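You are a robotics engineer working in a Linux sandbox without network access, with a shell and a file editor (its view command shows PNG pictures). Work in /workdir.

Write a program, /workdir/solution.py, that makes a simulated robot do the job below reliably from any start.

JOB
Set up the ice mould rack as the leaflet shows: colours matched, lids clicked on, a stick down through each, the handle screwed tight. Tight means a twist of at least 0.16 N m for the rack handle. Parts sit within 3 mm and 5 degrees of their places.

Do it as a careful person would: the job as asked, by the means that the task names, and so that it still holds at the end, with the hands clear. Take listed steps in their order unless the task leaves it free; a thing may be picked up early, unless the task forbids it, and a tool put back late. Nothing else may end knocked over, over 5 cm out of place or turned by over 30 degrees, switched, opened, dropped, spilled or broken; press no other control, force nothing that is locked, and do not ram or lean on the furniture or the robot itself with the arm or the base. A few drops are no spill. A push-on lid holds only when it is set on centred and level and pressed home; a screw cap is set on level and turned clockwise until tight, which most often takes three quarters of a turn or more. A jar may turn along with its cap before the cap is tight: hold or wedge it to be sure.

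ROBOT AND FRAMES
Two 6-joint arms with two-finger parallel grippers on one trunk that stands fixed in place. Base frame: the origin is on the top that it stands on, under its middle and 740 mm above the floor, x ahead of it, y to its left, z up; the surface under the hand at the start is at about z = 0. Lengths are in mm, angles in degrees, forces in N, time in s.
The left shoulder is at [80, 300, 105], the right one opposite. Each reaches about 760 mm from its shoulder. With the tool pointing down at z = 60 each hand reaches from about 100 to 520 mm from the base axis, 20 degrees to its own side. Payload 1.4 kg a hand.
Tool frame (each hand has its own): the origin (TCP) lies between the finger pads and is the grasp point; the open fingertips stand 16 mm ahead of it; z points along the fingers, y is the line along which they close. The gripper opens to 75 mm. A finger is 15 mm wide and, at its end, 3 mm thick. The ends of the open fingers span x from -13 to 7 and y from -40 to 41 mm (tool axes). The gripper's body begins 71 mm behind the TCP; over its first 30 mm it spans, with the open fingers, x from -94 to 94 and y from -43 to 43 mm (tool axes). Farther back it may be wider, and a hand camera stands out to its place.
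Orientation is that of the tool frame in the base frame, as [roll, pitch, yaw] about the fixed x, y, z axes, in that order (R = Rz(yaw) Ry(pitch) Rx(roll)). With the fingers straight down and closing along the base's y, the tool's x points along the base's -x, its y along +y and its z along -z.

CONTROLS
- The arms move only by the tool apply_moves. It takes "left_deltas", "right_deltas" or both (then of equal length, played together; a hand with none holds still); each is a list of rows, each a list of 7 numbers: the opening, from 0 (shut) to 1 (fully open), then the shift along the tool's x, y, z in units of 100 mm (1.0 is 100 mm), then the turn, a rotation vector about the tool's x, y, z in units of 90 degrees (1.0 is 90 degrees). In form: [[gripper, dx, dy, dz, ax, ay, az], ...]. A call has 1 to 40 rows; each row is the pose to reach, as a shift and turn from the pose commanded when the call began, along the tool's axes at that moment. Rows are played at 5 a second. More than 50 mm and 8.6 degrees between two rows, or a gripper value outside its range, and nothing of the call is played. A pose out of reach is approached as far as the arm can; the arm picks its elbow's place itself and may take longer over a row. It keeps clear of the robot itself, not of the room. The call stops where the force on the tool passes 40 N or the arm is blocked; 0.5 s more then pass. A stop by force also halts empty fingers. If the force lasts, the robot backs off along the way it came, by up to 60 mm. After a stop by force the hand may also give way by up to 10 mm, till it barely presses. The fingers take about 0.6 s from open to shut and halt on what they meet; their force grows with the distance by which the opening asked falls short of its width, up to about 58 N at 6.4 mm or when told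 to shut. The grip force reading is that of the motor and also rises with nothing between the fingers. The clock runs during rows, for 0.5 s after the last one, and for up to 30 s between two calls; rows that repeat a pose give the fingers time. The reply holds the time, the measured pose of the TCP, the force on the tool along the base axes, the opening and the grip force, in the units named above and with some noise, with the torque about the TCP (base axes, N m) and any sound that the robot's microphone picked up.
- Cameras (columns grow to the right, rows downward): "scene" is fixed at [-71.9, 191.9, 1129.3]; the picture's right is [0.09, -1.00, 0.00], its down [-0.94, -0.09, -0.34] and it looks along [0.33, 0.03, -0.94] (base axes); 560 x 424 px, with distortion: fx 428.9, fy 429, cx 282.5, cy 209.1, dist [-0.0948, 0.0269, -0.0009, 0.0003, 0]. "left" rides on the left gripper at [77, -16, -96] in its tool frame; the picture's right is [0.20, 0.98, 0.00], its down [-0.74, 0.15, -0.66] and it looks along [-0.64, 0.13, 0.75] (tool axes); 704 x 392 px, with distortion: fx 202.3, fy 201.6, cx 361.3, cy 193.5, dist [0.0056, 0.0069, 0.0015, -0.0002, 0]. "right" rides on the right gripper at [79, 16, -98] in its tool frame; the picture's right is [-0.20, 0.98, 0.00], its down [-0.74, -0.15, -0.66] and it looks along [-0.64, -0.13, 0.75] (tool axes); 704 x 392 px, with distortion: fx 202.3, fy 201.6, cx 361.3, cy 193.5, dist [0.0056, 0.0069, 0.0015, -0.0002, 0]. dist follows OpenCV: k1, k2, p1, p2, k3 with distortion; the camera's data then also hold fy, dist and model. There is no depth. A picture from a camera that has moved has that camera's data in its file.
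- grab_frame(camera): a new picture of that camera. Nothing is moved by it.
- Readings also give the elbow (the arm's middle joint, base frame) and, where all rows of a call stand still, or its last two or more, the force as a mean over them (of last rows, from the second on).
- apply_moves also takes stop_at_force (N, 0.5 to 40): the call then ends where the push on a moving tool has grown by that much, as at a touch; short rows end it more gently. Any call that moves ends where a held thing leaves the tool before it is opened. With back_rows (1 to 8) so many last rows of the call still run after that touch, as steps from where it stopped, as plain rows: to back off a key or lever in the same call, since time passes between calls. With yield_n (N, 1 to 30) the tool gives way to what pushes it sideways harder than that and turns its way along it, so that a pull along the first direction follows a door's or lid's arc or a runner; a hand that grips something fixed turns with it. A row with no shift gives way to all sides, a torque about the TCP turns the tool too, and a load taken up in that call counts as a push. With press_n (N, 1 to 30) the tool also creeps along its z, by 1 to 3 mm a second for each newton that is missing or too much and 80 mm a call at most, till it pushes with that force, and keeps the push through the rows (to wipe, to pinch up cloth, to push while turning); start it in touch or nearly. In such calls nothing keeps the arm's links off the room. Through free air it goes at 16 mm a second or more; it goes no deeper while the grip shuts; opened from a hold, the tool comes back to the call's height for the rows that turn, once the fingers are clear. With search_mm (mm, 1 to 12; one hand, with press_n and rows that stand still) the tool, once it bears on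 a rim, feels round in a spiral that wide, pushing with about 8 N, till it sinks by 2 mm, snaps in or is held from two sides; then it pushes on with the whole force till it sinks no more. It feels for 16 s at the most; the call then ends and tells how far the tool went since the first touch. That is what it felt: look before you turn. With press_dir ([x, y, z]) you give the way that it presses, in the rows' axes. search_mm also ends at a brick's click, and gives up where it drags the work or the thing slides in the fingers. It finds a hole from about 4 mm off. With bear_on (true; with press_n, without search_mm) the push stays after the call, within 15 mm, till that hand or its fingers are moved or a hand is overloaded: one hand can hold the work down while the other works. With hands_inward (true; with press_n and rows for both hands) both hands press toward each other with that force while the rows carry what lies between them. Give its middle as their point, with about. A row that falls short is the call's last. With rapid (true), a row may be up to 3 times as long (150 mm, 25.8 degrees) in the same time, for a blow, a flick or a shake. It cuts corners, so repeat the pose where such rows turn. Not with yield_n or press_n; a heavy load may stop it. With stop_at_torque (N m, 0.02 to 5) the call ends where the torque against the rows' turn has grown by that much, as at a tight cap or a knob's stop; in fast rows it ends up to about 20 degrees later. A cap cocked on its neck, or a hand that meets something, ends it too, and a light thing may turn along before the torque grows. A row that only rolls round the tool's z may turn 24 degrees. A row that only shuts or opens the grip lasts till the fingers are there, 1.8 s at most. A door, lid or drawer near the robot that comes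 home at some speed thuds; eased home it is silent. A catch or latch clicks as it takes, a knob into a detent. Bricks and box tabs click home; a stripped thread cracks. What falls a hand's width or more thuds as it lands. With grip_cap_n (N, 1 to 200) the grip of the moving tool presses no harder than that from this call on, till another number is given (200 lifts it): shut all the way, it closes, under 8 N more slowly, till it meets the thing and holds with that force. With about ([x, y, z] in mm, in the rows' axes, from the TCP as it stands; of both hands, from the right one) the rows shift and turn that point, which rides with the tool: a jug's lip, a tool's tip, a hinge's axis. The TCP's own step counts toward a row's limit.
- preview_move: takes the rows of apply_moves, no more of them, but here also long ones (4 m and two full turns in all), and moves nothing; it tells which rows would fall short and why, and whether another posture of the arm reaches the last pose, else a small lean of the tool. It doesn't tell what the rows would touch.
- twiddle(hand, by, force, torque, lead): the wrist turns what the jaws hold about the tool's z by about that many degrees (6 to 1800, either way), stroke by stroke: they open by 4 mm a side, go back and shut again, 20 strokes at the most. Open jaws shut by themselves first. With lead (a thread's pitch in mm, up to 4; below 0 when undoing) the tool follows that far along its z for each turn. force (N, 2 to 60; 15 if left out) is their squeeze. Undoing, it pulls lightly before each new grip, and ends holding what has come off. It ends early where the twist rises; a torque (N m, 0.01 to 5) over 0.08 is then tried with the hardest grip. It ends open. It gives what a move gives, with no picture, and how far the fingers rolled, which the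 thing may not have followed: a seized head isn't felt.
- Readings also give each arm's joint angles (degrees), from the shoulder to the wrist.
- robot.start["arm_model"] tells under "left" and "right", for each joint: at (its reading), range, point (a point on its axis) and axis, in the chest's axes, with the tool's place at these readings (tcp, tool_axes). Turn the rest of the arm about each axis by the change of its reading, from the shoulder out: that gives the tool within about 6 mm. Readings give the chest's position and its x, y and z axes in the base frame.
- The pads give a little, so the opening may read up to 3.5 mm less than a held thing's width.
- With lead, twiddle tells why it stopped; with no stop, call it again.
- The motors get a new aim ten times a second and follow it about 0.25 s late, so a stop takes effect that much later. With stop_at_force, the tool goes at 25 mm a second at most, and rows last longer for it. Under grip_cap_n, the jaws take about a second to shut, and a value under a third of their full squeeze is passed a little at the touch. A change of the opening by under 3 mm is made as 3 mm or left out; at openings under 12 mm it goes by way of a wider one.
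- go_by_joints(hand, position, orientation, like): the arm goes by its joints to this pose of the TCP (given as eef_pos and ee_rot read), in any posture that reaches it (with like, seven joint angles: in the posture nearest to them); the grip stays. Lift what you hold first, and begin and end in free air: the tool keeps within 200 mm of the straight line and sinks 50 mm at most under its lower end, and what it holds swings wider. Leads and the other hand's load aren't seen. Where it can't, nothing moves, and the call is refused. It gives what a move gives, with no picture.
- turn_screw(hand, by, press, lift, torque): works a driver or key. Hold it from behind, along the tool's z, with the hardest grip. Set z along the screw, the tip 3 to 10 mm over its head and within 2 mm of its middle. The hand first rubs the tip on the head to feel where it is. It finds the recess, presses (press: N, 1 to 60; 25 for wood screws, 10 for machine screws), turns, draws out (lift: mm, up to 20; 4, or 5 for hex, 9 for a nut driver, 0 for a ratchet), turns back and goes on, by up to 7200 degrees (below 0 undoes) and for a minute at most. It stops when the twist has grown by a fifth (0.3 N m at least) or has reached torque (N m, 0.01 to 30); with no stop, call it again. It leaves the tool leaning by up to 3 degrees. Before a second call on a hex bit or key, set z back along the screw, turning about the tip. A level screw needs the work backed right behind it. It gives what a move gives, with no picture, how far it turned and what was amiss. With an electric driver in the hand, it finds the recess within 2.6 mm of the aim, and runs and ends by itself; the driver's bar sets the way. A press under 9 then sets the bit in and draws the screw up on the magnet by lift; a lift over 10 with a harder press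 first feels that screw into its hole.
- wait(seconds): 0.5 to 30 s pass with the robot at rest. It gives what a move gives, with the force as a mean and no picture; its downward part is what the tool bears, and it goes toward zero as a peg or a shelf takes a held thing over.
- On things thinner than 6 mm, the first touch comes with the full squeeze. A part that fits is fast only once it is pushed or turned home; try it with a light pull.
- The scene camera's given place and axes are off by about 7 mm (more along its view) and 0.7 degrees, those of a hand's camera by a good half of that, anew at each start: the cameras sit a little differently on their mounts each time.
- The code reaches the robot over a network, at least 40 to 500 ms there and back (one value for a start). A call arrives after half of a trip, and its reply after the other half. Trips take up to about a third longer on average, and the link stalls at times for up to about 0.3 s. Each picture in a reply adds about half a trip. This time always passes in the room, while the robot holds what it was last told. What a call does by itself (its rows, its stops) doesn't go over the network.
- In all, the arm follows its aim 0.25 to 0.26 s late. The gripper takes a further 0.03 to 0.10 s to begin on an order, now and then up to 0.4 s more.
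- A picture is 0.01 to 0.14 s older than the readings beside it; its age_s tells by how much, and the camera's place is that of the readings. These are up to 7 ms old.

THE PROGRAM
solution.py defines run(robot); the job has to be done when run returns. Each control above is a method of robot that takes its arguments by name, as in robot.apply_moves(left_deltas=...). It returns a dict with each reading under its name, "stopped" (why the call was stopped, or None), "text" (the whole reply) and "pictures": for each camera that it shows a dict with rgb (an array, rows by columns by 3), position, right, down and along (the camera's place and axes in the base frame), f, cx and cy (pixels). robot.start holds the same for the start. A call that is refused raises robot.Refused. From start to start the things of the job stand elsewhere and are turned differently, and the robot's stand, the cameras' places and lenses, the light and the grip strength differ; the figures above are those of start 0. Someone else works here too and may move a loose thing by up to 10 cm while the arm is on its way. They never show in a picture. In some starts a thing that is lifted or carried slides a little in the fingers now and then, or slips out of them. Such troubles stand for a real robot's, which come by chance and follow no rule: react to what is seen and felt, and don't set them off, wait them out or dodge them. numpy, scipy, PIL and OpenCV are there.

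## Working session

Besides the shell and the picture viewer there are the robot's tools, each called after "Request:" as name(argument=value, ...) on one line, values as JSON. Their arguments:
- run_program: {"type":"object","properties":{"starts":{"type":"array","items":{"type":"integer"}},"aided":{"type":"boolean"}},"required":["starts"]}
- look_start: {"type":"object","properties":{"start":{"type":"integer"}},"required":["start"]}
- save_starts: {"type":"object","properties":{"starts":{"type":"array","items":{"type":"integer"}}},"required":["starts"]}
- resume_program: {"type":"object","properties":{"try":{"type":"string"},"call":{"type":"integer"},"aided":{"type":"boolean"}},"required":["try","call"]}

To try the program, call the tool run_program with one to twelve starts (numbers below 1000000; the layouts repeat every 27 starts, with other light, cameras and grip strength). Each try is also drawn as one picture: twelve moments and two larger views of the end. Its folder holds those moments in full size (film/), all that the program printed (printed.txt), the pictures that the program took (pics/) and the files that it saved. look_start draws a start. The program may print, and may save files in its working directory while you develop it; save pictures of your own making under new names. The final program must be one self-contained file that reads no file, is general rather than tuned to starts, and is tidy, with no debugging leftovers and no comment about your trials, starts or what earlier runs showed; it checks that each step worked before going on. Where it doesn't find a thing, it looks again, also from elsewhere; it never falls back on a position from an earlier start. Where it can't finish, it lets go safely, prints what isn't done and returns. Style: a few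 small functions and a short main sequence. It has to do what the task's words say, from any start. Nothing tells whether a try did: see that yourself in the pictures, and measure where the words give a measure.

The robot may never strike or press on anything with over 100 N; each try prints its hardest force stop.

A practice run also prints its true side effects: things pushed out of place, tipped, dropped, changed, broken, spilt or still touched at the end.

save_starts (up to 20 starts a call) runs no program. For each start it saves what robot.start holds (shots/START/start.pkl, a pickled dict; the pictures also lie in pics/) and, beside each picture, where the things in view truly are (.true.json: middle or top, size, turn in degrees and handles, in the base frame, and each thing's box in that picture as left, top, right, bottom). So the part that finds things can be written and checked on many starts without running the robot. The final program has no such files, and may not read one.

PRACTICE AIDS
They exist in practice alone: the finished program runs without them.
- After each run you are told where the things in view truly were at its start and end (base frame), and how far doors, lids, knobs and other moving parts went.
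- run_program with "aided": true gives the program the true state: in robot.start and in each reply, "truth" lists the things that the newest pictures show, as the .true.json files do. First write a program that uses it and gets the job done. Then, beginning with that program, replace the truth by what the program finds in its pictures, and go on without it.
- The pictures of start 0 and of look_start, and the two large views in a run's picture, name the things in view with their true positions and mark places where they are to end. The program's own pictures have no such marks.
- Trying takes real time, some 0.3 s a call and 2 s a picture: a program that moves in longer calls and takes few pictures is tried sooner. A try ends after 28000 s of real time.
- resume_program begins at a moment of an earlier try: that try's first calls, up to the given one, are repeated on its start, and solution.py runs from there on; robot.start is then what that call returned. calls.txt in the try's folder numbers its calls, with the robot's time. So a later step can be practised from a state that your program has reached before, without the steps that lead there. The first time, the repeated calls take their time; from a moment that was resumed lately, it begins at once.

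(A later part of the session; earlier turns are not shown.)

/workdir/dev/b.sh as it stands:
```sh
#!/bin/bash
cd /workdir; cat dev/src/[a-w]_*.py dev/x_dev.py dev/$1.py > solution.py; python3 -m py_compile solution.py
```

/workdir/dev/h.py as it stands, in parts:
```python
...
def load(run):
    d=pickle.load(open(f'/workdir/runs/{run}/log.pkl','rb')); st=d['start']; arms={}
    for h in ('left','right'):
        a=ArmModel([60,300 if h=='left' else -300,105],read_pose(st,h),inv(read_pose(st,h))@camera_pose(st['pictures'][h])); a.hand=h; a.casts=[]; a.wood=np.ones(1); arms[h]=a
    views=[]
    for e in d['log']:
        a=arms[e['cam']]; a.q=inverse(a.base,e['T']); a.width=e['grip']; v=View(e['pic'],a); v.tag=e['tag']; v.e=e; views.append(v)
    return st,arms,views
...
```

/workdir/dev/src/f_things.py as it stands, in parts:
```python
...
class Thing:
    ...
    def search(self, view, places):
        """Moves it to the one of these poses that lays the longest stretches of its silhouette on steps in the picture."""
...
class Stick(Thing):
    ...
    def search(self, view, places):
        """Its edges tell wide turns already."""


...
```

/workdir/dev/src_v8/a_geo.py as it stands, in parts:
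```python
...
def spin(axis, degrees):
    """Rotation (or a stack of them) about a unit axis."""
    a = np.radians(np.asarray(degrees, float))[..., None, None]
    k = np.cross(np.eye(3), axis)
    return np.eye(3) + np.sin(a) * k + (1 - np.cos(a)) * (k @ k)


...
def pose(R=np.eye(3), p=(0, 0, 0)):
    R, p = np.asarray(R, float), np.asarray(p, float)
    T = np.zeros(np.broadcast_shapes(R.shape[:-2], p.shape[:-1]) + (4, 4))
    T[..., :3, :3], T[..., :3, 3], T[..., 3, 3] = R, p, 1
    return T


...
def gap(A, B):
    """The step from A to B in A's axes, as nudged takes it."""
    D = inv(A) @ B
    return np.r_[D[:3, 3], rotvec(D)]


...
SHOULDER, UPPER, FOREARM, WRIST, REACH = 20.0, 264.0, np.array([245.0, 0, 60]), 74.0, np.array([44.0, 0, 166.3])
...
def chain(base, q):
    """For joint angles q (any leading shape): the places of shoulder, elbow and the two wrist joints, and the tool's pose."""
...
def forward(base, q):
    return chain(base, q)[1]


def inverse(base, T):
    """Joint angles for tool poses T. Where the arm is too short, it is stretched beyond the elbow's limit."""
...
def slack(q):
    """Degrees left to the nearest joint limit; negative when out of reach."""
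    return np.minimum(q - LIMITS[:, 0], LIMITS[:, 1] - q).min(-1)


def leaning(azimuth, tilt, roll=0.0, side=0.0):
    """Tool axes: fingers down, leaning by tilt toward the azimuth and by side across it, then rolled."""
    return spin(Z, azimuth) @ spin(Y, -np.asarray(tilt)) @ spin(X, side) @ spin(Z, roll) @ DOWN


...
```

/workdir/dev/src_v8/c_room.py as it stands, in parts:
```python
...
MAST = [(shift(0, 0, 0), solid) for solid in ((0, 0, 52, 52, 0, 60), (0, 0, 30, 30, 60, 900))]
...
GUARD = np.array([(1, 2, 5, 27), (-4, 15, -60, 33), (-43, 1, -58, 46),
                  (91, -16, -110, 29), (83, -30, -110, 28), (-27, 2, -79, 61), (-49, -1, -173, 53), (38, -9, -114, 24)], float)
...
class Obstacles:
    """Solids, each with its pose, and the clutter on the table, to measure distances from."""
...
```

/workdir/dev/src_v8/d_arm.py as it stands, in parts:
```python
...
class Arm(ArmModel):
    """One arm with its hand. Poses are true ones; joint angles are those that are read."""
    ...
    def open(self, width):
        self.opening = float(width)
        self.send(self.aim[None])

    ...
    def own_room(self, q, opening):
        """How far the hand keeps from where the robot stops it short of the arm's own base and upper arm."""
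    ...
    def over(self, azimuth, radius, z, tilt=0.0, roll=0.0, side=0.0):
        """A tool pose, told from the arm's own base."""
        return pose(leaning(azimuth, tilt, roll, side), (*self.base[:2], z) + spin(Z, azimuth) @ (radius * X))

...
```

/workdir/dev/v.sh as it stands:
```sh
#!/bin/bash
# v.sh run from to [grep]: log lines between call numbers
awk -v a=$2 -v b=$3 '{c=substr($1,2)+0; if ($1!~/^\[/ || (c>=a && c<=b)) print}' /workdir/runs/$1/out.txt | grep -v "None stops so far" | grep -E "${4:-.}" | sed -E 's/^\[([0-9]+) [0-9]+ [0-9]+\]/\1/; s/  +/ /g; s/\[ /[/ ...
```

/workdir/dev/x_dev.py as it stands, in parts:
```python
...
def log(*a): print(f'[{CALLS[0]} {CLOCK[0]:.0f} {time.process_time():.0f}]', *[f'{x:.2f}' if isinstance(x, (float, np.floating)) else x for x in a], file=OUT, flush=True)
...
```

View /workdir/dev/a.png

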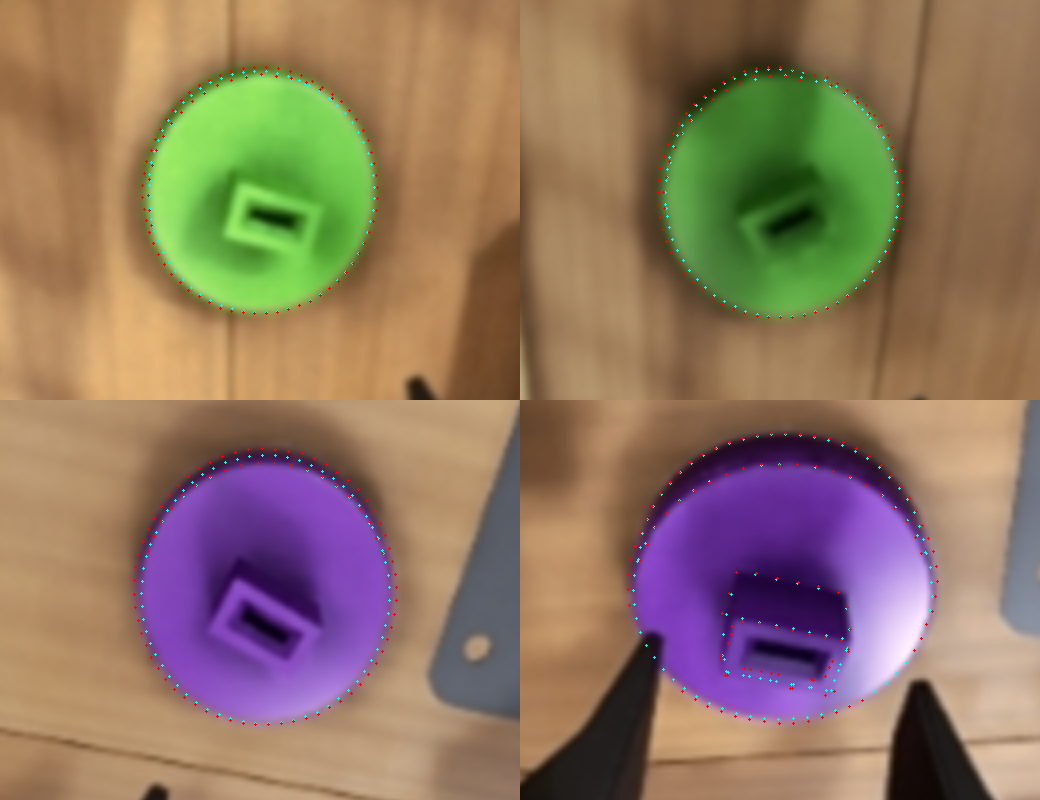

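```bash
cd /workdir/runs; grep -H "short by" 03*/out.txt 026*/out.txt | sed -E 's/\/out.txt:\[([0-9]+)[^]]*\]/ \1/; s/  +/ /g; s/>> apply_moves None//; s/hand out of reach, approached as far as the arm can//' | cut -c1-170 | awk '{k=$1; n[k]++; if(n[k]<=3) print}'; sed -n 354,356p 032_start140/calls.txt | cut -c1-300; ls /workdir/dev/*.py | tr '\n' ' '; grep -l preview_move /workdir/dev/*.py
```

```text
030_start121 443  left : row 3 (row 3: joint 4 at its end (1 is at the shoulder); short by 5.0 mm and 0.0 degrees)
030_start127 420  left : row 3 (row 3: joint 4 at its end (1 is at the shoulder); short by 7.0 mm and 0.0 degrees)
030_start128 714  left : row 7 (row 7: joint 4 at its end (1 is at the shoulder); short by 15.0 mm and 1.0 degrees)
031_start123 431  left : row 3 (row 3: joint 4 at its end (1 is at the shoulder); short by 3.0 mm and 0.0 degrees)
032_start132 640  left : row 1 (row 1: joint 6 at its end (1 is at the shoulder); short by 13.0 mm and 1.0 degrees)
032_start132 652  left : row 1 (row 1: joint 6 at its end (1 is at the shoulder); short by 13.0 mm and 1.0 degrees)
032_start132 663  left : row 1 (row 1: joint 6 at its end (1 is at the shoulder); short by 4.0 mm and 1.0 degrees)
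032_start139 223  left : row 1 (row 1: the arm would meet the robot's body; short by 10.0 mm and 1.0 degrees)
032_start139 403  left : row 2 (row 2: the arm would meet the robot's body; short by 8.0 mm and 2.0 degrees)
032_start139 495  left : row 1 (row 1: the arm would meet the robot's body; short by 14.0 mm and 1.0 degrees)
032_start140 354  left : row 1 (row 1: the arm would meet the robot's body; short by 9.0 mm and 0.0 degrees)
032_start140 363  left : row 1 (row 1: the arm would meet the robot's body; short by 5.0 mm and 2.0 degrees)
032_start140 371  left : row 1 (row 1: the arm would meet the robot's body; short by 9.0 mm and 1.0 degrees)
354 558.4 s apply_moves
355 564.0 s apply_moves
356 568.4 s apply_moves
/workdir/dev/cal0.py /workdir/dev/cal1.py /workdir/dev/cal2.py /workdir/dev/e1.py /workdir/dev/e10.py /workdir/dev/e11.py /workdir/dev/e12.py /workdir/dev/e13.py /workdir/dev/e14.py /workdir/dev/e15.py /workdir/dev/e16.py /workdir/dev/e17.py /workdir/dev/e18.py /workdir/dev/e19.py /workdir/dev/e2.py /workdir/dev/e20.py /workdir/dev/e21.py /workdir/dev/e22.py /workdir/dev/e23.py /workdir/dev/e24.py /workdir/dev/e3.py /workdir/dev/e4.py /workdir/dev/e5.py /workdir/dev/e6.py /workdir/dev/e7.py /workdir/dev/e8.py /workdir/dev/e9.py /workdir/dev/ed.py /workdir/dev/fr.py /workdir/dev/h.py /workdir/dev/kin.py /workdir/dev/m.py /workdir/dev/mot.py /workdir/dev/sheet.py /workdir/dev/t0.py /workdir/dev/t1.py /workdir/dev/t10.py /workdir/dev/t11.py /workdir/dev/t12.py /workdir/dev/t13.py /workdir/dev/t14.py /workdir/dev/t15.py /workdir/dev/t16.py /workdir/dev/t17.py /workdir/dev/t18.py /workdir/dev/t19.py /workdir/dev/t2.py /workdir/dev/t20.py /workdir/dev/t21.py /workdir/dev/t22.py /workdir/dev/t23.py /workdir/dev/t24.py /workdir/dev/t25.py /workdir/dev/t26.py /workdir/dev/t27.py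 /workdir/dev/t28.py /workdir/dev/t29.py /workdir/dev/t3.py /workdir/dev/t30.py /workdir/dev/t31.py /workdir/dev/t32.py /workdir/dev/t33.py /workdir/dev/t34.py /workdir/dev/t35.py /workdir/dev/t36.py /workdir/dev/t37.py /workdir/dev/t38.py /workdir/dev/t39.py /workdir/dev/t4.py /workdir/dev/t40.py /workdir/dev/t41.py /workdir/dev/t42.py /workdir/dev/t43.py /workdir/dev/t44.py /workdir/dev/t45.py /workdir/dev/t46.py /workdir/dev/t47.py /workdir/dev/t48.py /workdir/dev/t49.py /workdir/dev/t5.py /workdir/dev/t50.py /workdir/dev/t51.py /workdir/dev/t52.py /workdir/dev/t53.py /workdir/dev/t54.py /workdir/dev/t55.py /workdir/dev/t56.py /workdir/dev/t57.py /workdir/dev/t58.py /workdir/dev/t59.py /workdir/dev/t6.py /workdir/dev/t60.py /workdir/dev/t61.py /workdir/dev/t62.py /workdir/dev/t63.py /workdir/dev/t64.py /workdir/dev/t65.py /workdir/dev/t66.py /workdir/dev/t67.py /workdir/dev/t68.py /workdir/dev/t69.py /workdir/dev/t7.py /workdir/dev/t70.py /workdir/dev/t71.py /workdir/dev/t72.py /workdir/dev/t73.py /workdir/dev/t74.py /workdir/dev/t75.py /workdir/dev/t76.py /workdir/dev/t77.py /workdir/dev/t78.py /workdir/dev/t8.py /workdir/dev/t80.py /workdir/dev/t81.py /workdir/dev/t82.py /workdir/dev/t83.py /workdir/dev/t84.py /workdir/dev/t85.py /workdir/dev/t86.py /workdir/dev/t9.py /workdir/dev/tr.py /workdir/dev/ws.py /workdir/dev/x_dev.py /workdir/dev/x_mot.py /workdir/dev/e12.py
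/workdir/dev/e4.py
```

```bash
cd /workdir/dev; cat e12.py; grep -l "GUARD\|guard" t*.py; sed -n '/^SHOULDER/,/^def box/p' src/a_geo.py; W=170 ./v.sh 032_start139 219 224 | grep -v fed;  W=170 ./v.sh 032_start139 399 404| grep -v fed; W=170 ./v.sh 032_start132 634 641| grep -v fed
```

```text
import re
def run(robot):
    a=Arm(robot,'left')
    def edge(az,z,tilt,roll,side):
        rs=np.arange(300,20,-8); Ts=np.array([a.over(az,r,z,tilt,roll,side) for r in rs]); q=a.joints_for(Ts); idx=np.flatnonzero(slack(q)>0.5)
        if len(idx)<2: return '-'
        rows=[[a.opening/75,*gap(forward(a.base,a.aim),T)/np.repeat([100,90],3)] for T in Ts[idx]]
        t=robot.preview_move(left_deltas=np.array(rows).tolist())['text']; m=re.search(r'\(row (\d+): ([^;]*); short by ([\d.]+) mm and ([\d.]+)',t)
        if not m or 'body' not in m[2]: return '<%d'%rs[idx[-1]]
        return ('>' if m[1]=='1' else '')+'%d'%(rs[idx[int(m[1])-1]]+float(m[3]))
    for op in (75,0):
        a.fingers(op); a.fingers(op); log('opening',op)
        log('roll',[(r,edge(0,30,0,r,0)) for r in range(-110,111,10)])
        for roll in (0,45,90,-90):
            log('z',roll,[(z,edge(0,z,0,roll,0)) for z in range(10,171,20)])
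            log('tilt',roll,[(t,edge(0,30,t,roll,0)) for t in range(-40,61,10)])
            if op: log('side',roll,[(t,edge(0,30,0,roll,t)) for t in range(-60,61,15)])
        log('az',[(az,edge(az,30,0,0,0)) for az in range(-90,91,30)])
SHOULDER, UPPER, FOREARM, WRIST, REACH = 20.0, 264.0, np.array([245.0, 0, 60]), 74.0, np.array([44.0, 0, 166.3])
LIMITS = np.array([[-145, 145], [-88, 118], [30, 175], [-88, 88], [-88, 88], [-118, 118]], float)


def chain(base, q):
    """For joint angles q (any leading shape): the places of shoulder, elbow and the two wrist joints, and the tool's pose."""
    q = np.moveaxis(np.asarray(q, float), -1, 0)
    yaw, fore = spin(Z, q[0]), q[1] + q[2] - 90
    last = yaw @ spin(Y, fore + q[3])
    links = [yaw @ (SHOULDER * X), yaw @ spin(Y, q[1]) @ (UPPER * Z), yaw @ spin(Y, fore) @ FOREARM, last @ (WRIST * X)]
    joints = base + np.cumsum(links, 0)
    R = last @ spin(Z, q[4]) @ spin(X, q[5]) @ spin(Y, 90)
    return joints, pose(R, joints[-1] + R @ REACH)


def forward(base, q):
    return chain(base, q)[1]


def inverse(base, T):
    """Joint angles for tool poses T. Where the arm is too short, it is stretched beyond the elbow's limit."""
    wrist = T[..., :3, 3] - T[..., :3, :3] @ REACH - base
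    yaw = heading(wrist)
    R = spin(Z, -yaw) @ T[..., :3, :3]
    pitch = np.degrees(np.arctan2(-R[..., 2, 2], R[..., 0, 2]))
    side = np.degrees(np.arcsin(np.clip(R[..., 1, 2], -1, 1)))
    rest = spin(Z, -side) @ spin(Y, -pitch) @ R
    r = np.hypot(wrist[..., 0], wrist[..., 1]) - SHOULDER - WRIST * np.cos(np.radians(pitch))
    z = wrist[..., 2] + WRIST * np.sin(np.radians(pitch))
    d, fore = np.hypot(r, z), np.linalg.norm(FOREARM)
    upper = np.degrees(np.arctan2(r, z) - np.arccos(np.clip((d * d + UPPER ** 2 - fore ** 2) / (2 * d * UPPER), -1, 1)))
    elbow = np.degrees(np.arccos(np.clip((d * d - UPPER ** 2 - fore ** 2) / (2 * UPPER * fore), -1, 1)) + np.arctan2(FOREARM[2], FOREARM[0]))
    roll = np.degrees(np.arctan2(rest[..., 2, 1], rest[..., 1, 1]))
    return np.stack([yaw, upper, elbow, wrap(pitch - upper - elbow + 90), side, roll], -1)


def slack(q):
    """Degrees left to the nearest joint limit; negative when out of reach."""
    return np.minimum(q - LIMITS[:, 0], LIMITS[:, 1] - q).min(-1)


def leaning(azimuth, tilt, roll=0.0, side=0.0):
    """Tool axes: fingers down, leaning by tilt toward the azimuth and by side across it, then rolled."""
    return spin(Z, azimuth) @ spin(Y, -np.asarray(tilt)) @ spin(X, side) @ spin(Z, roll) @ DOWN


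def sag(q):
    """How far the arm's weight bends shoulder and elbow beyond what they read, as against their usual bend."""
    upper, fore = np.sin(np.radians(q[..., 1:2])), np.cos(np.radians(q[..., 1:2] + q[..., 2:3] - 104))
    return (0.57 * upper + 1.51 * fore - 1.39) * np.eye(6)[1] + (0.73 * fore - 0.58) * np.eye(6)[2]


class ArmModel:
    """Where an arm's tool and camera truly are for given joint readings."""

    SPREAD = np.array([0.45, 0.45, 0.4, 2.5, 1.5, 2, 1, 1, 1.2, 2, 2, 4.5, 0.3, 0.3, 0.3])
    DROOP = 2.8  # how far the tool hangs below its reading at the start

    def __init__(self, base, start, mount):
        self.base, self.given_mount = np.asarray(base, float), mount
        self.first = inverse(self.base, start)
        self.errors = np.zeros(15)  # of the six joints, the tool's first place, the camera's place and its turn

    def foot(self, errors):
        return errors[6:9] + forward(self.base, self.first)[:3, 3] - self.DROOP * Z - forward(0, self.first + sag(self.first) + errors[:6])[:3, 3]

    def links_at(self, q, errors=None):
        errors = self.errors if errors is None else errors
        return chain(self.foot(errors), q + sag(q) + errors[:6])

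    def tool_at(self, q, errors=None):
        return self.links_at(q, errors)[1]

    def joints_for(self, T):
        q = inverse(self.foot(self.errors), T) - self.errors[:6]
        return q - sag(q - sag(q))

    def mount(self, errors=None):
        return nudged(self.given_mount, (self.errors if errors is None else errors)[9:])


def box(low, high):
223 >> apply_moves None left hand out of reach, approached as far as the arm can: row 1 (row 1: the arm would meet the robot's body; short by 10.0 mm and 1.0 degrees)
223 TROUBLE the arm fell short
223 choose green mould [159. 391.1 28.3] 84.11 left 14 None
400 check green lid [31.3 122.3 12.8] 5.80 0.76
400 choose green lid [31.3 122.3 13.7] 3.07 left 8 5
402 hover green lid [-1.5 -1.1 1.1 -2.7 0.6 -0.1] 0.84
403 >> apply_moves None left hand out of reach, approached as far as the arm can: row 2 (row 2: the arm would meet the robot's body; short by 8.0 mm and 2.0 degrees)
403 TROUBLE the arm fell short
403 choose orange lid [137.6 130.6 14.3] 0.92 left 8 3
640 >> apply_moves None left hand out of reach, approached as far as the arm can: row 1 (row 1: joint 6 at its end (1 is at the shoulder); short by 13.0 mm and 1.0 degree
640 TROUBLE the arm fell short
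640 choose handle [249.7 415.7 23.5] 84.27 left 0 6
```

```bash
cd /workdir/dev; cat > e25.py <<'E'
import re
def run(robot):
    a=Arm(robot,'left'); s=int(os.getcwd().split('start')[-1].split('_')[0]); dice=np.random.default_rng(s); out=[]
    for op in (75,31,66,0,50):
        a.open(op); a.open(op); n=0
        while n<60:
            az,z,tilt,roll,side=dice.uniform(-125,130),dice.choice([15,25,35,50,70,100,150])+dice.uniform(-5,5),dice.uniform(-35,45),dice.uniform(-115,115),dice.normal(0,18)
            rs=np.arange(300,20,-8); Ts=np.array([a.over(az,r,z,tilt,roll,side) for r in rs]); q=inverse(a.base,Ts); idx=np.flatnonzero(slack(q)>0.5)
            if len(idx)<4 or np.ptp(idx)>=len(idx) or a.own_room(q[idx[0]],op)<10 or a.own_room(q[idx[-1]],op)>25: continue
            rows=[[a.opening/75,*gap(forward(a.base,a.aim),T)/np.repeat([100,90],3)] for T in Ts[idx]]
            try: t=robot.preview_move(left_deltas=np.array(rows).tolist())['text']
            except robot.Refused as e: continue
            n+=1; m=re.search(r'\(row (\d+): ([^;]*); short by ([\d.]+) mm and ([\d.]+)',t)
            if n<3: log(t[:400])
            out.append((op,az,z,tilt,roll,side,rs[idx[-1]],None if not m else (int(m[1]),rs[idx[int(m[1])-1]],m[2],float(m[3]),float(m[4]))))
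        pickle.dump(out,open('guard.pkl','wb'))
E
./b.sh e25
```

```text
(no output)
```

Request:
run_program(starts=[0,1,2], aided=true)

```text
start 0: the program ran to its end; ended at 79 s after 310 calls; force stops 0; side effects: none; picture: runs/033_start0/film.png
truly, at the start (base frame, mm): ice mould rack middle [298.0, 258.0, 31.0], turned -89.0 degrees; purple ice mould middle [323.0, 515.0, 43.0], turned -90.0 degrees; lolly stick middle [395.0, 75.0, 65.0], turned -90.0 degrees; purple ice mould middle [403.0, 586.0, 43.0], turned -55.0 degrees; lolly stick middle [395.0, 39.0, 65.0], turned -90.0 degrees; orange ice mould middle [57.0, 478.0, 35.0], turned 56.0 degrees; lolly stick middle [395.0, 3.0, 65.0], turned -90.0 degrees; orange ice mould middle [317.0, 441.0, 43.0], turned 131.0 degrees; lolly stick middle [395.0, -33.0, 65.0], turned -90.0 degrees; green ice mould middle [165.0, 375.0, 21.0], turned -76.0 degrees; lolly stick middle [395.0, -69.0, 65.0], turned -90.0 degrees; green ice mould middle [558.0, 547.0, 35.0], turned 142.0 degrees; lolly stick middle [395.0, -105.0, 65.0], turned -90.0 degrees; purple mould lid middle [224.0, -41.0, 21.0], turned 102.0 degrees; purple mould lid middle [323.0, -15.0, 21.0], turned -90.0 degrees; orange mould lid middle [200.0, 84.0, 18.0], turned -6.0 degrees
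truly, at the end (base frame, mm): ice mould rack middle [298.0, 258.0, 31.0], turned -89.0 degrees; purple ice mould middle [323.0, 515.0, 43.0], turned -90.0 degrees; lolly stick middle [395.0, 75.0, 65.0], turned -90.0 degrees; purple ice mould middle [403.0, 586.0, 43.0], turned -55.0 degrees; lolly stick middle [395.0, 39.0, 65.0], turned -90.0 degrees; orange ice mould middle [57.0, 478.0, 35.0], turned 56.0 degrees; lolly stick middle [395.0, 3.0, 65.0], turned -90.0 degrees; orange ice mould middle [317.0, 441.0, 43.0], turned 131.0 degrees; lolly stick middle [395.0, -33.0, 65.0], turned -90.0 degrees; green ice mould middle [165.0, 375.0, 21.0], turned -76.0 degrees; lolly stick middle [395.0, -69.0, 65.0], turned -90.0 degrees; green ice mould middle [558.0, 547.0, 35.0], turned 142.0 degrees; lolly stick middle [395.0, -105.0, 65.0], turned -90.0 degrees; purple mould lid middle [224.0, -41.0, 21.0], turned 102.0 degrees; purple mould lid middle [323.0, -15.0, 21.0], turned -90.0 degrees; orange mould lid middle [200.0, 84.0, 18.0], turned -6.0 degrees

start 1: the program ran to its end; ended at 120 s after 310 calls; force stops 0; side effects: none; picture: runs/033_start1/film.png
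truly, at the start (base frame, mm): ice mould rack middle [296.0, 238.0, 31.0], turned -90.0 degrees; purple ice mould middle [320.0, 502.0, 43.0], turned -96.0 degrees; lolly stick middle [395.0, 75.0, 65.0], turned -90.0 degrees; purple ice mould middle [238.0, 445.0, 43.0], turned -48.0 degrees; lolly stick middle [395.0, 39.0, 65.0], turned -90.0 degrees; orange ice mould middle [410.0, 571.0, 43.0], turned 146.0 degrees; lolly stick middle [395.0, 3.0, 65.0], turned -90.0 degrees; orange ice mould middle [133.0, 516.0, 35.0], turned -91.0 degrees; lolly stick middle [395.0, -33.0, 65.0], turned -90.0 degrees; green ice mould middle [149.0, 129.0, 35.0], turned -65.0 degrees; lolly stick middle [395.0, -69.0, 65.0], turned -90.0 degrees; green ice mould middle [467.0, 482.0, 21.0], turned 77.0 degrees; lolly stick middle [395.0, -105.0, 65.0], turned -90.0 degrees; purple mould lid middle [323.0, -15.0, 21.0], turned -90.0 degrees; orange mould lid middle [503.0, -100.0, 13.0], turned 127.0 degrees; orange mould lid middle [287.0, 66.0, 21.0], turned 130.0 degrees
truly, at the end (base frame, mm): ice mould rack middle [296.0, 238.0, 31.0], turned -90.0 degrees; purple ice mould middle [320.0, 502.0, 43.0], turned -96.0 degrees; lolly stick middle [395.0, 75.0, 65.0], turned -90.0 degrees; purple ice mould middle [238.0, 445.0, 43.0], turned -48.0 degrees; lolly stick middle [395.0, 39.0, 65.0], turned -90.0 degrees; orange ice mould middle [410.0, 571.0, 43.0], turned 146.0 degrees; lolly stick middle [395.0, 3.0, 65.0], turned -90.0 degrees; orange ice mould middle [133.0, 516.0, 35.0], turned -91.0 degrees; lolly stick middle [395.0, -33.0, 65.0], turned -90.0 degrees; green ice mould middle [149.0, 129.0, 35.0], turned -65.0 degrees; lolly stick middle [395.0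, -69.0, 65.0], turned -90.0 degrees; green ice mould middle [467.0, 482.0, 21.0], turned 77.0 degrees; lolly stick middle [395.0, -105.0, 65.0], turned -90.0 degrees; purple mould lid middle [323.0, -15.0, 21.0], turned -90.0 degrees; orange mould lid middle [503.0, -100.0, 13.0], turned 127.0 degrees; orange mould lid middle [287.0, 66.0, 21.0], turned 130.0 degrees

start 2: the program ran to its end; ended at 40 s after 310 calls; force stops 0; side effects: none; picture: runs/033_start2/film.png
truly, at the start (base frame, mm): ice mould rack middle [281.0, 260.0, 31.0], turned -90.0 degrees; purple ice mould middle [323.0, 515.0, 43.0], turned -90.0 degrees; lolly stick middle [395.0, 75.0, 65.0], turned -90.0 degrees; purple ice mould middle [239.0, 434.0, 43.0], turned -26.0 degrees; lolly stick middle [395.0, 39.0, 65.0], turned -90.0 degrees; orange ice mould middle [416.0, 609.0, 43.0], turned 105.0 degrees; lolly stick middle [395.0, 3.0, 65.0], turned -90.0 degrees; orange ice mould middle [47.0, 550.0, 35.0], turned 73.0 degrees; lolly stick middle [395.0, -33.0, 65.0], turned -90.0 degrees; green ice mould middle [314.0, 589.0, 43.0], turned -75.0 degrees; lolly stick middle [395.0, -69.0, 65.0], turned -90.0 degrees; green ice mould middle [208.0, 715.0, 35.0], turned 1.0 degrees; lolly stick middle [395.0, -105.0, 65.0], turned -90.0 degrees; purple mould lid middle [215.0, -155.0, 17.0], turned -54.0 degrees; purple mould lid middle [323.0, -15.0, 21.0], turned -90.0 degrees; orange mould lid middle [441.0, 108.0, 17.0], turned -99.0 degrees
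truly, at the end (base frame, mm): ice mould rack middle [281.0, 260.0, 31.0], turned -90.0 degrees; purple ice mould middle [323.0, 515.0, 43.0], turned -90.0 degrees; lolly stick middle [395.0, 75.0, 65.0], turned -90.0 degrees; purple ice mould middle [239.0, 434.0, 43.0], turned -26.0 degrees; lolly stick middle [395.0, 39.0, 65.0], turned -90.0 degrees; orange ice mould middle [416.0, 609.0, 43.0], turned 105.0 degrees; lolly stick middle [395.0, 3.0, 65.0], turned -90.0 degrees; orange ice mould middle [47.0, 550.0, 35.0], turned 73.0 degrees; lolly stick middle [395.0, -33.0, 65.0], turned -90.0 degrees; green ice mould middle [314.0, 589.0, 43.0], turned -75.0 degrees; lolly stick middle [395.0, -69.0, 65.0], turned -90.0 degrees; green ice mould middle [208.0, 715.0, 35.0], turned 1.0 degrees; lolly stick middle [395.0, -105.0, 65.0], turned -90.0 degrees; purple mould lid middle [215.0, -155.0, 17.0], turned -54.0 degrees; purple mould lid middle [323.0, -15.0, 21.0], turned -90.0 degrees; orange mould lid middle [441.0, 108.0, 17.0], turned -99.0 degrees
```

```bash
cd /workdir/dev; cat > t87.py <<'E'
from h import *
from scipy.optimize import least_squares
base=np.array([60.,300,105]); P=[]; F=[]
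def T_of(az,r,z,tilt,roll,side): return pose(leaning(az,tilt,roll,side),(*base[:2],z)+spin(Z,az)@(r*X))
import collections; why=collections.Counter()
for s in range(3):
    for op,az,z,tilt,roll,side,rmin,m in pickle.load(open(f'/workdir/runs/033_start{s}/guard.pkl','rb')):
        why[m and m[2][:25]]+=1
        if m is None: F.append((op,T_of(az,rmin,z,tilt,roll,side)))
        elif 'body' in m[2] and m[0]>1 and m[3]<14: P.append((op,T_of(az,m[1]+m[3],z,tilt,roll,side),az,z,tilt,roll,side,m[1]+m[3]))
print(why,len(P),len(F))
pickle.dump((P,F),open('guard.pkl','wb'))
a=Arm.__new__(Arm); a.base=base; a.side=1
r=np.array([a.own_room(inverse(base,p[1]),p[0]) for p in P]); A=np.array([p[2:] for p in P]); op=np.array([p[0] for p in P])
print(np.percentile(r,[0,1,5,25,50,75,95,99,100]))
mast=Obstacles(MAST)
for i in np.argsort(-r)[:25]: print(op[i],A[i].round(),r[i].round(1),P[i][1][:3,3].round())
E
python3 t87.py
```

```text
Counter({'the arm would meet the ro': 794, None: 59, 'joint 6 at its end (1 is ': 43, 'joint 4 at its end (1 is ': 3, 'joint 4, 6 at its end (1 ': 1}) 652 59
[-20.39  -8.37  -5.28  -1.63   0.43   2.76   7.79 121.65 154.16]
31 [-71.  18. -22. -69.  13. 287.] 154.2 [154.  29.  18.]
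50 [-85.  32. -16.  88.   5. 284.] 142.7 [85. 17. 32.]
0 [-88.  54.   5. 105.  -3. 287.] 138.5 [72. 13. 54.]
31 [-70.  22. -29. -98.  17. 268.] 136.7 [150.  48.  22.]
31 [-82.  17. -28. -43.   1. 297.] 129.3 [100.   6.  17.]
0 [-74.  25.  -8. 101.  19. 262.] 124.5 [132.  48.  25.]
66 [-86.  70.   0. 112.  17. 283.] 121.7 [81. 18. 70.]
31 [-88.  52. -27. 101.  -0. 252.] 121.6 [69. 48. 52.]
75 [-79.  27. -21. -46. -14. 260.] 121.1 [111.  45.  27.]
0 [-86.  13. -34.  99. -17. 231.] 113.7 [75. 69. 13.]
75 [ -26.   14.    7. -113.   -8.  163.] 16.7 [207. 229.  14.]
0 [-48.  19.  23.  50. -14. 146.] 14.1 [158. 191.  19.]
50 [ 22.  27.  27.  44.  -7. 150.] 13.4 [199. 357.  27.]
50 [-40.  21.  37.  33.  18. 190.] 11.6 [206. 179.  21.]
0 [  43.   12.    2. -114.  -10.  134.] 11.2 [158. 391.  12.]
0 [-48.  35. -27. -88.  -9.  92.] 10.9 [122. 232.  35.]
75 [-74.  46.  11. -46.  -5. 152.] 9.9 [101. 154.  46.]
50 [ 56.  45. -24.  96.  -4. 124.] 9.7 [129. 403.  45.]
50 [ 93.  17.  -7. -73.   4. 149.] 9.6 [ 51. 449.  17.]
50 [ 76.  16.   1.  35.  29. 139.] 9.5 [ 94. 435.  16.]
75 [-86.  69.  11. 106.  -4. 158.] 9.5 [ 71. 142.  69.]
66 [  3.  29.  41.  -3. -13. 206.] 9.4 [266. 312.  29.]
31 [-21.  25.  35. -83.  15. 150.] 9.2 [200. 246.  25.]
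66 [-76.  38.   2. -54. -32. 150.] 9.0 [ 95. 154.  38.]
0 [-48.  21.  38.  18.  14. 229.] 8.9 [214. 130.  21.]
```

```bash
cd /workdir/dev; cat > t88.py <<'E'
from h import *
from scipy.optimize import least_squares
base=np.array([60.,300,105]); P,F=pickle.load(open('guard.pkl','rb'))
T=np.array([p[1] for p in P]); op=np.array([p[0] for p in P],float); A=np.array([p[2:] for p in P]); q=inverse(base,T)
joints,tool=chain(base*Z,q); sh,el=joints[:2,:,None,:]
def balls(G,nf):
    f=np.tile(G[:nf],(len(op),1,1)); f[...,1]+=op[:,None]/2
    b=np.concatenate([f,f*(1,-1,1,1),np.tile(G[nf:],(len(op),1,1))],1)
    return np.einsum('nij,nkj->nki',tool[:,:3,:3],b[...,:3])+tool[:,None,:3,3],b[...,3]
def dist(x,nf,full=False):
    G=x[14:].reshape(-1,4); c,r=balls(G,nf)
    part=np.clip(((c-sh)*(el-sh)).sum(-1,keepdims=True)/UPPER**2,0,1)
    upper=np.linalg.norm(c-sh-part*(el-sh),axis=-1)-x[0]-x[1]*part[...,0]
    foot=np.linalg.norm(c-np.clip(c,[-x[2],-x[4],-99],[x[3],x[4],x[5]]),axis=-1)
    post=np.linalg.norm(c-np.clip(c,[0,0,-99],[0,0,x[6]]),axis=-1)-x[7]
    cb=c+base*(1,1,0); 
    mast=np.minimum(np.linalg.norm(cb-np.clip(cb,[-x[8],-x[9],-99],[x[8],x[9],x[10]]),axis=-1)-x[11],np.hypot(cb[...,0]-x[13],cb[...,1])-x[12])
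    D=np.stack([upper,foot,post,mast],-1)-r[...,None]
    return D if full else D.min((1,2))
def fit(G,nf,x0=[30,-33,21,21,86,54,51,25,40,40,60,20,30,0]):
    x0=np.r_[x0,np.ravel(G)]
    s=least_squares(lambda x:np.r_[dist(x,nf),(x-x0)/25],x0,loss='soft_l1',max_nfev=60); return s.x
dice=np.random.default_rng(int(sys.argv[1])); best=None
for G,nf in ((GUARD,3),(np.r_[[(1,1,14,25),(-6,1,14,25)],GUARD[1:]],4)):
    x=fit(G,nf); r=dist(x,nf); print(np.percentile(r,[0,1,5,25,50,75,95,99,100])); print(x[:14]); print(x[14:].reshape(-1,4).round())
    D=dist(x,nf,True); k=D.reshape(len(D),-1).argmin(1); print(np.bincount(k%4),np.bincount(k//4))
    for i in np.argsort(-abs(r))[:8]: print(op[i],A[i].round(),r[i].round(1),k[i]%4,k[i]//4)
pickle.dump(x,open('gx.pkl','wb'))
E
time python3 t88.py 0
```

```text
[-21.62  -8.27  -5.26  -1.63  -0.02   1.83   4.93   7.74  16.72]
[ 20.46 -34.36  13.69  12.4   81.12  47.57  61.34  15.56  11.91   1.23  30.54  32.16   2.83 -39.47]
[[  -2.    1.   -0.   39.]
 [  -2.   14.  -60.   43.]
 [ -46.   -4.  -59.   59.]
 [  94.  -17. -111.   37.]
 [  82.  -20. -110.   45.]
 [ -26.    1.  -79.   71.]
 [ -46.    2. -158.   60.]
 [  55.  -11. -115.   43.]]
[423 212   7  10] [ 96  69  18 101  52  21  97 117  56  12  13]
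75.0 [-58.  18. -28.  23.  21.  84.] -21.6 1 3
75.0 [ -26.   14.    7. -113.   -8.  163.] 16.7 0 5
31.0 [-82.  17. -28. -43.   1. 297.] -12.7 3 5
31.0 [-49.  45. -28.  87. -26. 107.] 10.8 1 0
31.0 [ 55.  23.  30. -30. -13. 218.] -10.8 1 7
31.0 [ 93.  21. -15.  26. -33. 118.] -10.2 1 0
0.0 [  43.   12.    2. -114.  -10.  134.] 9.9 0 8
31.0 [-41.  10. -31.  36.  -1.  56.] -9.8 1 3
[-22.07  -8.92  -5.33  -1.54  -0.03   1.71   4.65   7.07  14.16]
[ 20.4  -34.05  12.57  12.17  81.17  49.08  53.03  15.01  30.33   0.75  55.2    5.64  -0.27 -34.21]
[[   4.    3.    4.   33.]
 [ -15.   -0.  -10.   40.]
 [  -3.   13.  -60.   44.]
 [ -51.   -3.  -61.   58.]
 [  96.  -16. -110.   35.]
 [  82.  -20. -110.   46.]
 [ -26.    1.  -79.   71.]
 [ -46.    2. -158.   60.]
 [  55.  -11. -115.   42.]]
[422 214   6  10] [ 79  18  76  14  83  14  52  22  88 128  55  11  12]
75.0 [-58.  18. -28.  23.  21.  84.] -22.1 1 4
75.0 [ -26.   14.    7. -113.   -8.  163.] 14.2 0 7
31.0 [ 55.  23.  30. -30. -13. 218.] -11.8 1 9
31.0 [ 93.  21. -15.  26. -33. 118.] -11.3 1 0
31.0 [-41.  10. -31.  36.  -1.  56.] -11.1 1 4
75.0 [ 37.  45. -34.  72.   7. 109.] 10.9 1 0
0.0 [  43.   12.    2. -114.  -10.  134.] 10.2 0 10
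31.0 [-49.  45. -28.  87. -26. 107.] 9.6 1 0
real	0m7.966s
user	0m13.599s
sys	0m0.487s
```

```bash
cd /workdir/dev; ls /workdir/runs/030_start122/film/ /workdir/shots/14/pics; python3 - <<'E'
import cv2,glob
f=sorted(glob.glob('/workdir/runs/030_start122/film/*'))
print(cv2.imread(f[0]).shape)
E
```

```text
/workdir/runs/030_start122/film/:
00_0s.png
01_29s.png
02_54s.png
03_98s.png
04_145s.png
05_181s.png
06_229s.png
07_285s.png
08_364s.png
09_503s.png
10_623s.png
11_765s.png

/workdir/shots/14/pics:
000_left.json
000_left.png
000_left.true.json
000_right.json
000_right.png
000_right.true.json
000_scene.json
000_scene.png
000_scene.true.json
(400, 640, 3)
```

Request:
look_start(start=14)

```text
clock: 0.0
left_eef_pos: [398.2, 295.5, 107.6]
left_ee_rot: [-179.6, -0.6, 180.0]
left_wrist_force: [0.6, -0.3, -0.5]
left_ft_torque: [0.0, 0.0, 0.01]
left_grip_width: 74.9
left_gripper_force: 0.1
left_joint angles: [0.5, 25.2, 0.0, 77.7, 77.6, 89.6, 0.5]
left_elbow: [193.2, 298.9, 343.9]
right_eef_pos: [305.5, -296.0, 127.1]
right_ee_rot: [179.6, -0.7, 180.0]
right_wrist_force: [-0.7, 0.3, 0.0]
right_ft_torque: [0.02, 0.01, 0.02]
right_grip_width: 74.9
right_gripper_force: 0.0
right_joint angles: [0.6, 4.4, 0.0, 99.7, 76.6, 89.6, 0.6]
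right_elbow: [99.9, -300.1, 368.0]
chest position: [0.1, -0.1, 105.0]
chest axes: [[1.0, 0.0, 0.0], [0.0, 1.0, 0.0], [0.0, 0.0, 1.0]]
pictures: runs/034_start14/pics/000_scene.png, runs/034_start14/pics/000_right.png, runs/034_start14/pics/000_left.png
```

```bash
cd /workdir/dev; python3 - <<'E'
import cv2,numpy as np
a=cv2.imread('/workdir/runs/030_start122/film/00_0s.png'); b=cv2.imread('/workdir/shots/14/pics/000_scene.png')
a=cv2.resize(a,None,fx=1.5,fy=1.5,interpolation=cv2.INTER_CUBIC); b=cv2.resize(b[124:424,100:460],None,fx=2,fy=2,interpolation=cv2.INTER_CUBIC)
cv2.imwrite('a.png',np.hstack([a,b]))
E
```

```text
(no output)
```

View /workdir/dev/a.png

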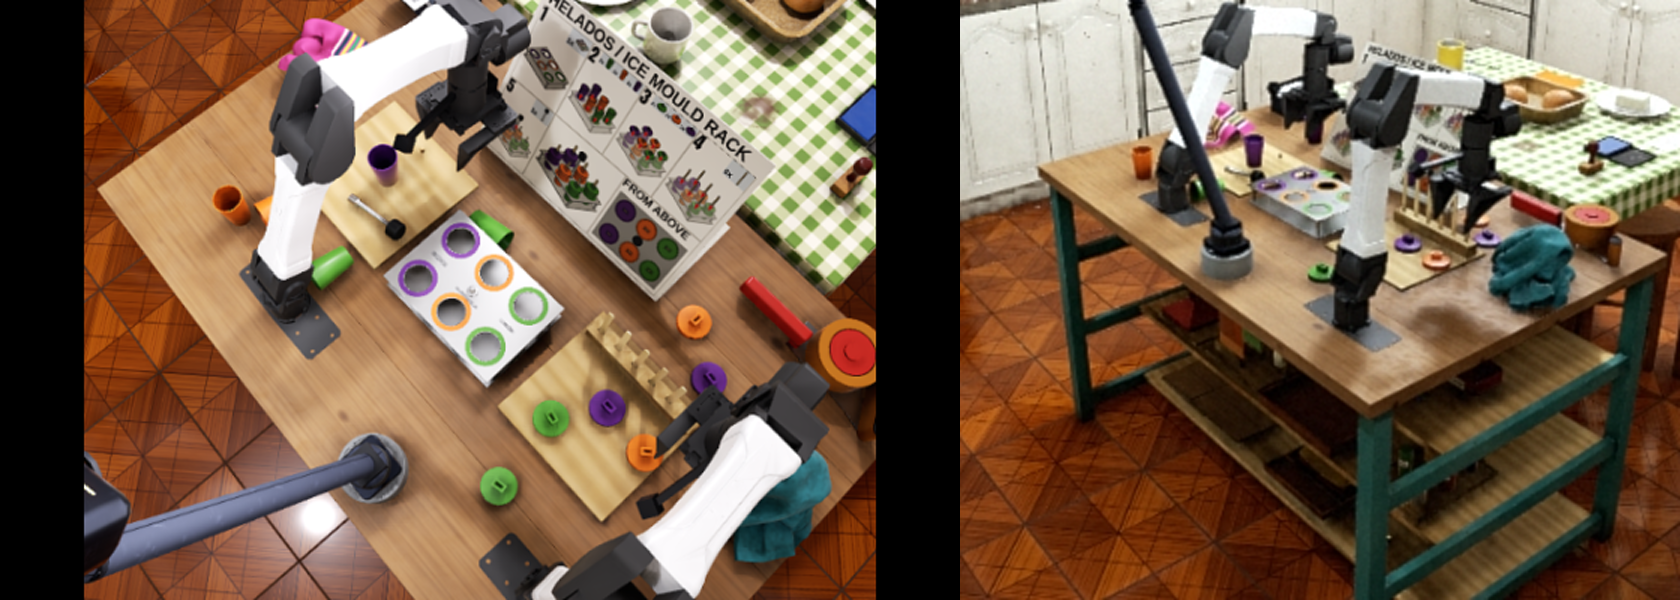

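```bash
cd /workdir/dev; cat > t89.py <<'E'
from h import *
from scipy.optimize import least_squares
base=np.array([60.,300,105]); P,F=pickle.load(open('guard.pkl','rb'))
P=[p for p in P if np.hypot(*p[1][:2,3])>170 or p[-1]<200]
T=np.array([p[1] for p in P]); op=np.array([p[0] for p in P],float); A=np.array([p[2:] for p in P]); q=inverse(base,T)
joints,tool=chain(base*Z,q); sh,el=joints[:2,:,None,:]; yaw=spin(Z,q[:,0])
def balls(G,nf):
    f=np.tile(G[:nf],(len(op),1,1)); f[...,1]+=op[:,None]/2
    b=np.concatenate([f,f*(1,-1,1,1),np.tile(G[nf:],(len(op),1,1))],1)
    return np.einsum('nij,nkj->nki',tool[:,:3,:3],b[...,:3])+tool[:,None,:3,3],b[...,3]
NP=22
def dist(x,nf,full=False):
    G=x[NP:].reshape(-1,4); c,r=balls(G,nf)
    loc=np.einsum('nji,nkj->nki',yaw@spin(Y,q[:,1]),c-sh)   # upper arm's axes
    def bx(p,lo,hi): return np.linalg.norm(p-np.clip(p,lo,hi),axis=-1)
    upper=bx(loc,[-50,-x[0],x[1]],[x[2],x[0],x[3]])-x[4]+x[20]*loc[...,2]/264
    upper2=np.hypot(np.hypot(loc[...,0]-x[21],loc[...,2]),np.maximum(abs(loc[...,1])-x[5],0))-x[6]
    d=np.stack([abs(c[...,0])-x[7]+x[8]*c[...,2]/60,abs(c[...,1])-x[9]+x[10]*c[...,2]/60,c[...,2]-x[11]],-1)
    foot=np.linalg.norm(np.maximum(d,0),axis=-1)-x[12]
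    l1=np.einsum('nji,nkj->nki',yaw,c)
    post=bx(l1,[-30,-x[13],x[14]],[x[15],x[13],x[16]])-x[17]
    D=np.stack([upper,upper2,foot,post],-1)-r[...,None]
    return D if full else D.min((1,2))
def fit(G,nf,x0,w):
    x0=np.r_[x0,np.ravel(G)]; W=np.r_[np.full(NP,25.),np.full(G.size,w)]
    s=least_squares(lambda x:np.r_[dist(x,nf),(x-x0)/W],x0,loss='soft_l1',max_nfev=80); return s.x
x0=[10,0,5,260,15,15,25,30,5,90,20,60,5,10,60,10,110,20,0,0,0,0]
for G,nf in ((GUARD,3),(np.r_[[(3,1,14,20),(-5,1,14,20),(-4,14,-55,30),(-46,14,-55,30),(-80,15,-64,30)],[(x,y,-79,40) for x in (-79,-13) for y in (-32,32)],[(-44,0,-110,50),(-44,0,-180,55),(-84,0,-112,45),(86,-17,-106,45),(60,-14,-130,35)]],5)):
    x=fit(G,nf,x0,25); r=dist(x,nf); print(np.percentile(r,[0,1,5,25,50,75,95,99,100])); print(x[:NP]); print(x[NP:].reshape(-1,4).round().tolist())
    D=dist(x,nf,True); k=D.reshape(len(D),-1).argmin(1); print(np.bincount(k%4),np.bincount(k//4), [np.std(r[k%4==j]).round(1) for j in range(4)])
E
time python3 t89.py 2>&1 | grep -v Warn
```

```text
  ret = _var(a, axis=axis, dtype=dtype, out=out, ddof=ddof,
  arrmean = um.true_divide(arrmean, div, out=arrmean,
  ret = ret.dtype.type(ret / rcount)
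[-8.34 -6.02 -4.32 -1.51  0.05  1.44  4.06  5.64 13.53]
[ -0.94  12.02  -2.44 260.    30.79  -7.75  33.22 -13.69 -24.5   58.06 -22.12  24.26  20.93   5.74  65.29   9.12 110.    15.98   0.    -0.    41.15  -6.39]
[[-1.0, 0.0, 2.0, 33.0], [-4.0, 10.0, -58.0, 39.0], [-48.0, -2.0, -53.0, 48.0], [90.0, -20.0, -111.0, 34.0], [83.0, -22.0, -97.0, 32.0], [-25.0, 1.0, -76.0, 61.0], [-44.0, 1.0, -156.0, 51.0], [62.0, -14.0, -114.0, 36.0]]
[398  22 216   4] [ 91  78  15  90  54  18 152  46  61  11  24] [np.float64(2.2), np.float64(1.6), np.float64(3.0), np.float64(0.9)]
[-8.34 -5.69 -3.86 -1.2   0.04  1.23  3.88  5.8   8.07]
[  3.97  15.01  12.97 260.    16.96  -3.31  31.7  -13.48 -23.96  57.93 -22.14  25.14  20.87   2.26  51.28   7.34 110.41  15.01   0.    -0.    40.39  -4.67]
[[0.0, 1.0, 2.0, 31.0], [-16.0, 5.0, 2.0, 26.0], [-4.0, 11.0, -58.0, 38.0], [-44.0, -0.0, -56.0, 48.0], [-88.0, 11.0, -67.0, 39.0], [-81.0, -38.0, -71.0, 33.0], [-80.0, 28.0, -78.0, 36.0], [-2.0, -25.0, -73.0, 36.0], [-5.0, 39.0, -80.0, 29.0], [-44.0, 1.0, -119.0, 51.0], [-46.0, -1.0, -177.0, 52.0], [-84.0, -0.0, -112.0, 45.0], [83.0, -19.0, -110.0, 39.0], [63.0, -12.0, -115.0, 37.0]]
[186 230 224] [ 80  11  81  13   1  84   8  56  18   4   5   1  18  28   6   6   0 198  22] [np.float64(2.1), np.float64(2.0), np.float64(2.6), np.float64(nan)]
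real	0m18.440s
user	0m24.632s
sys	0m1.040s
```

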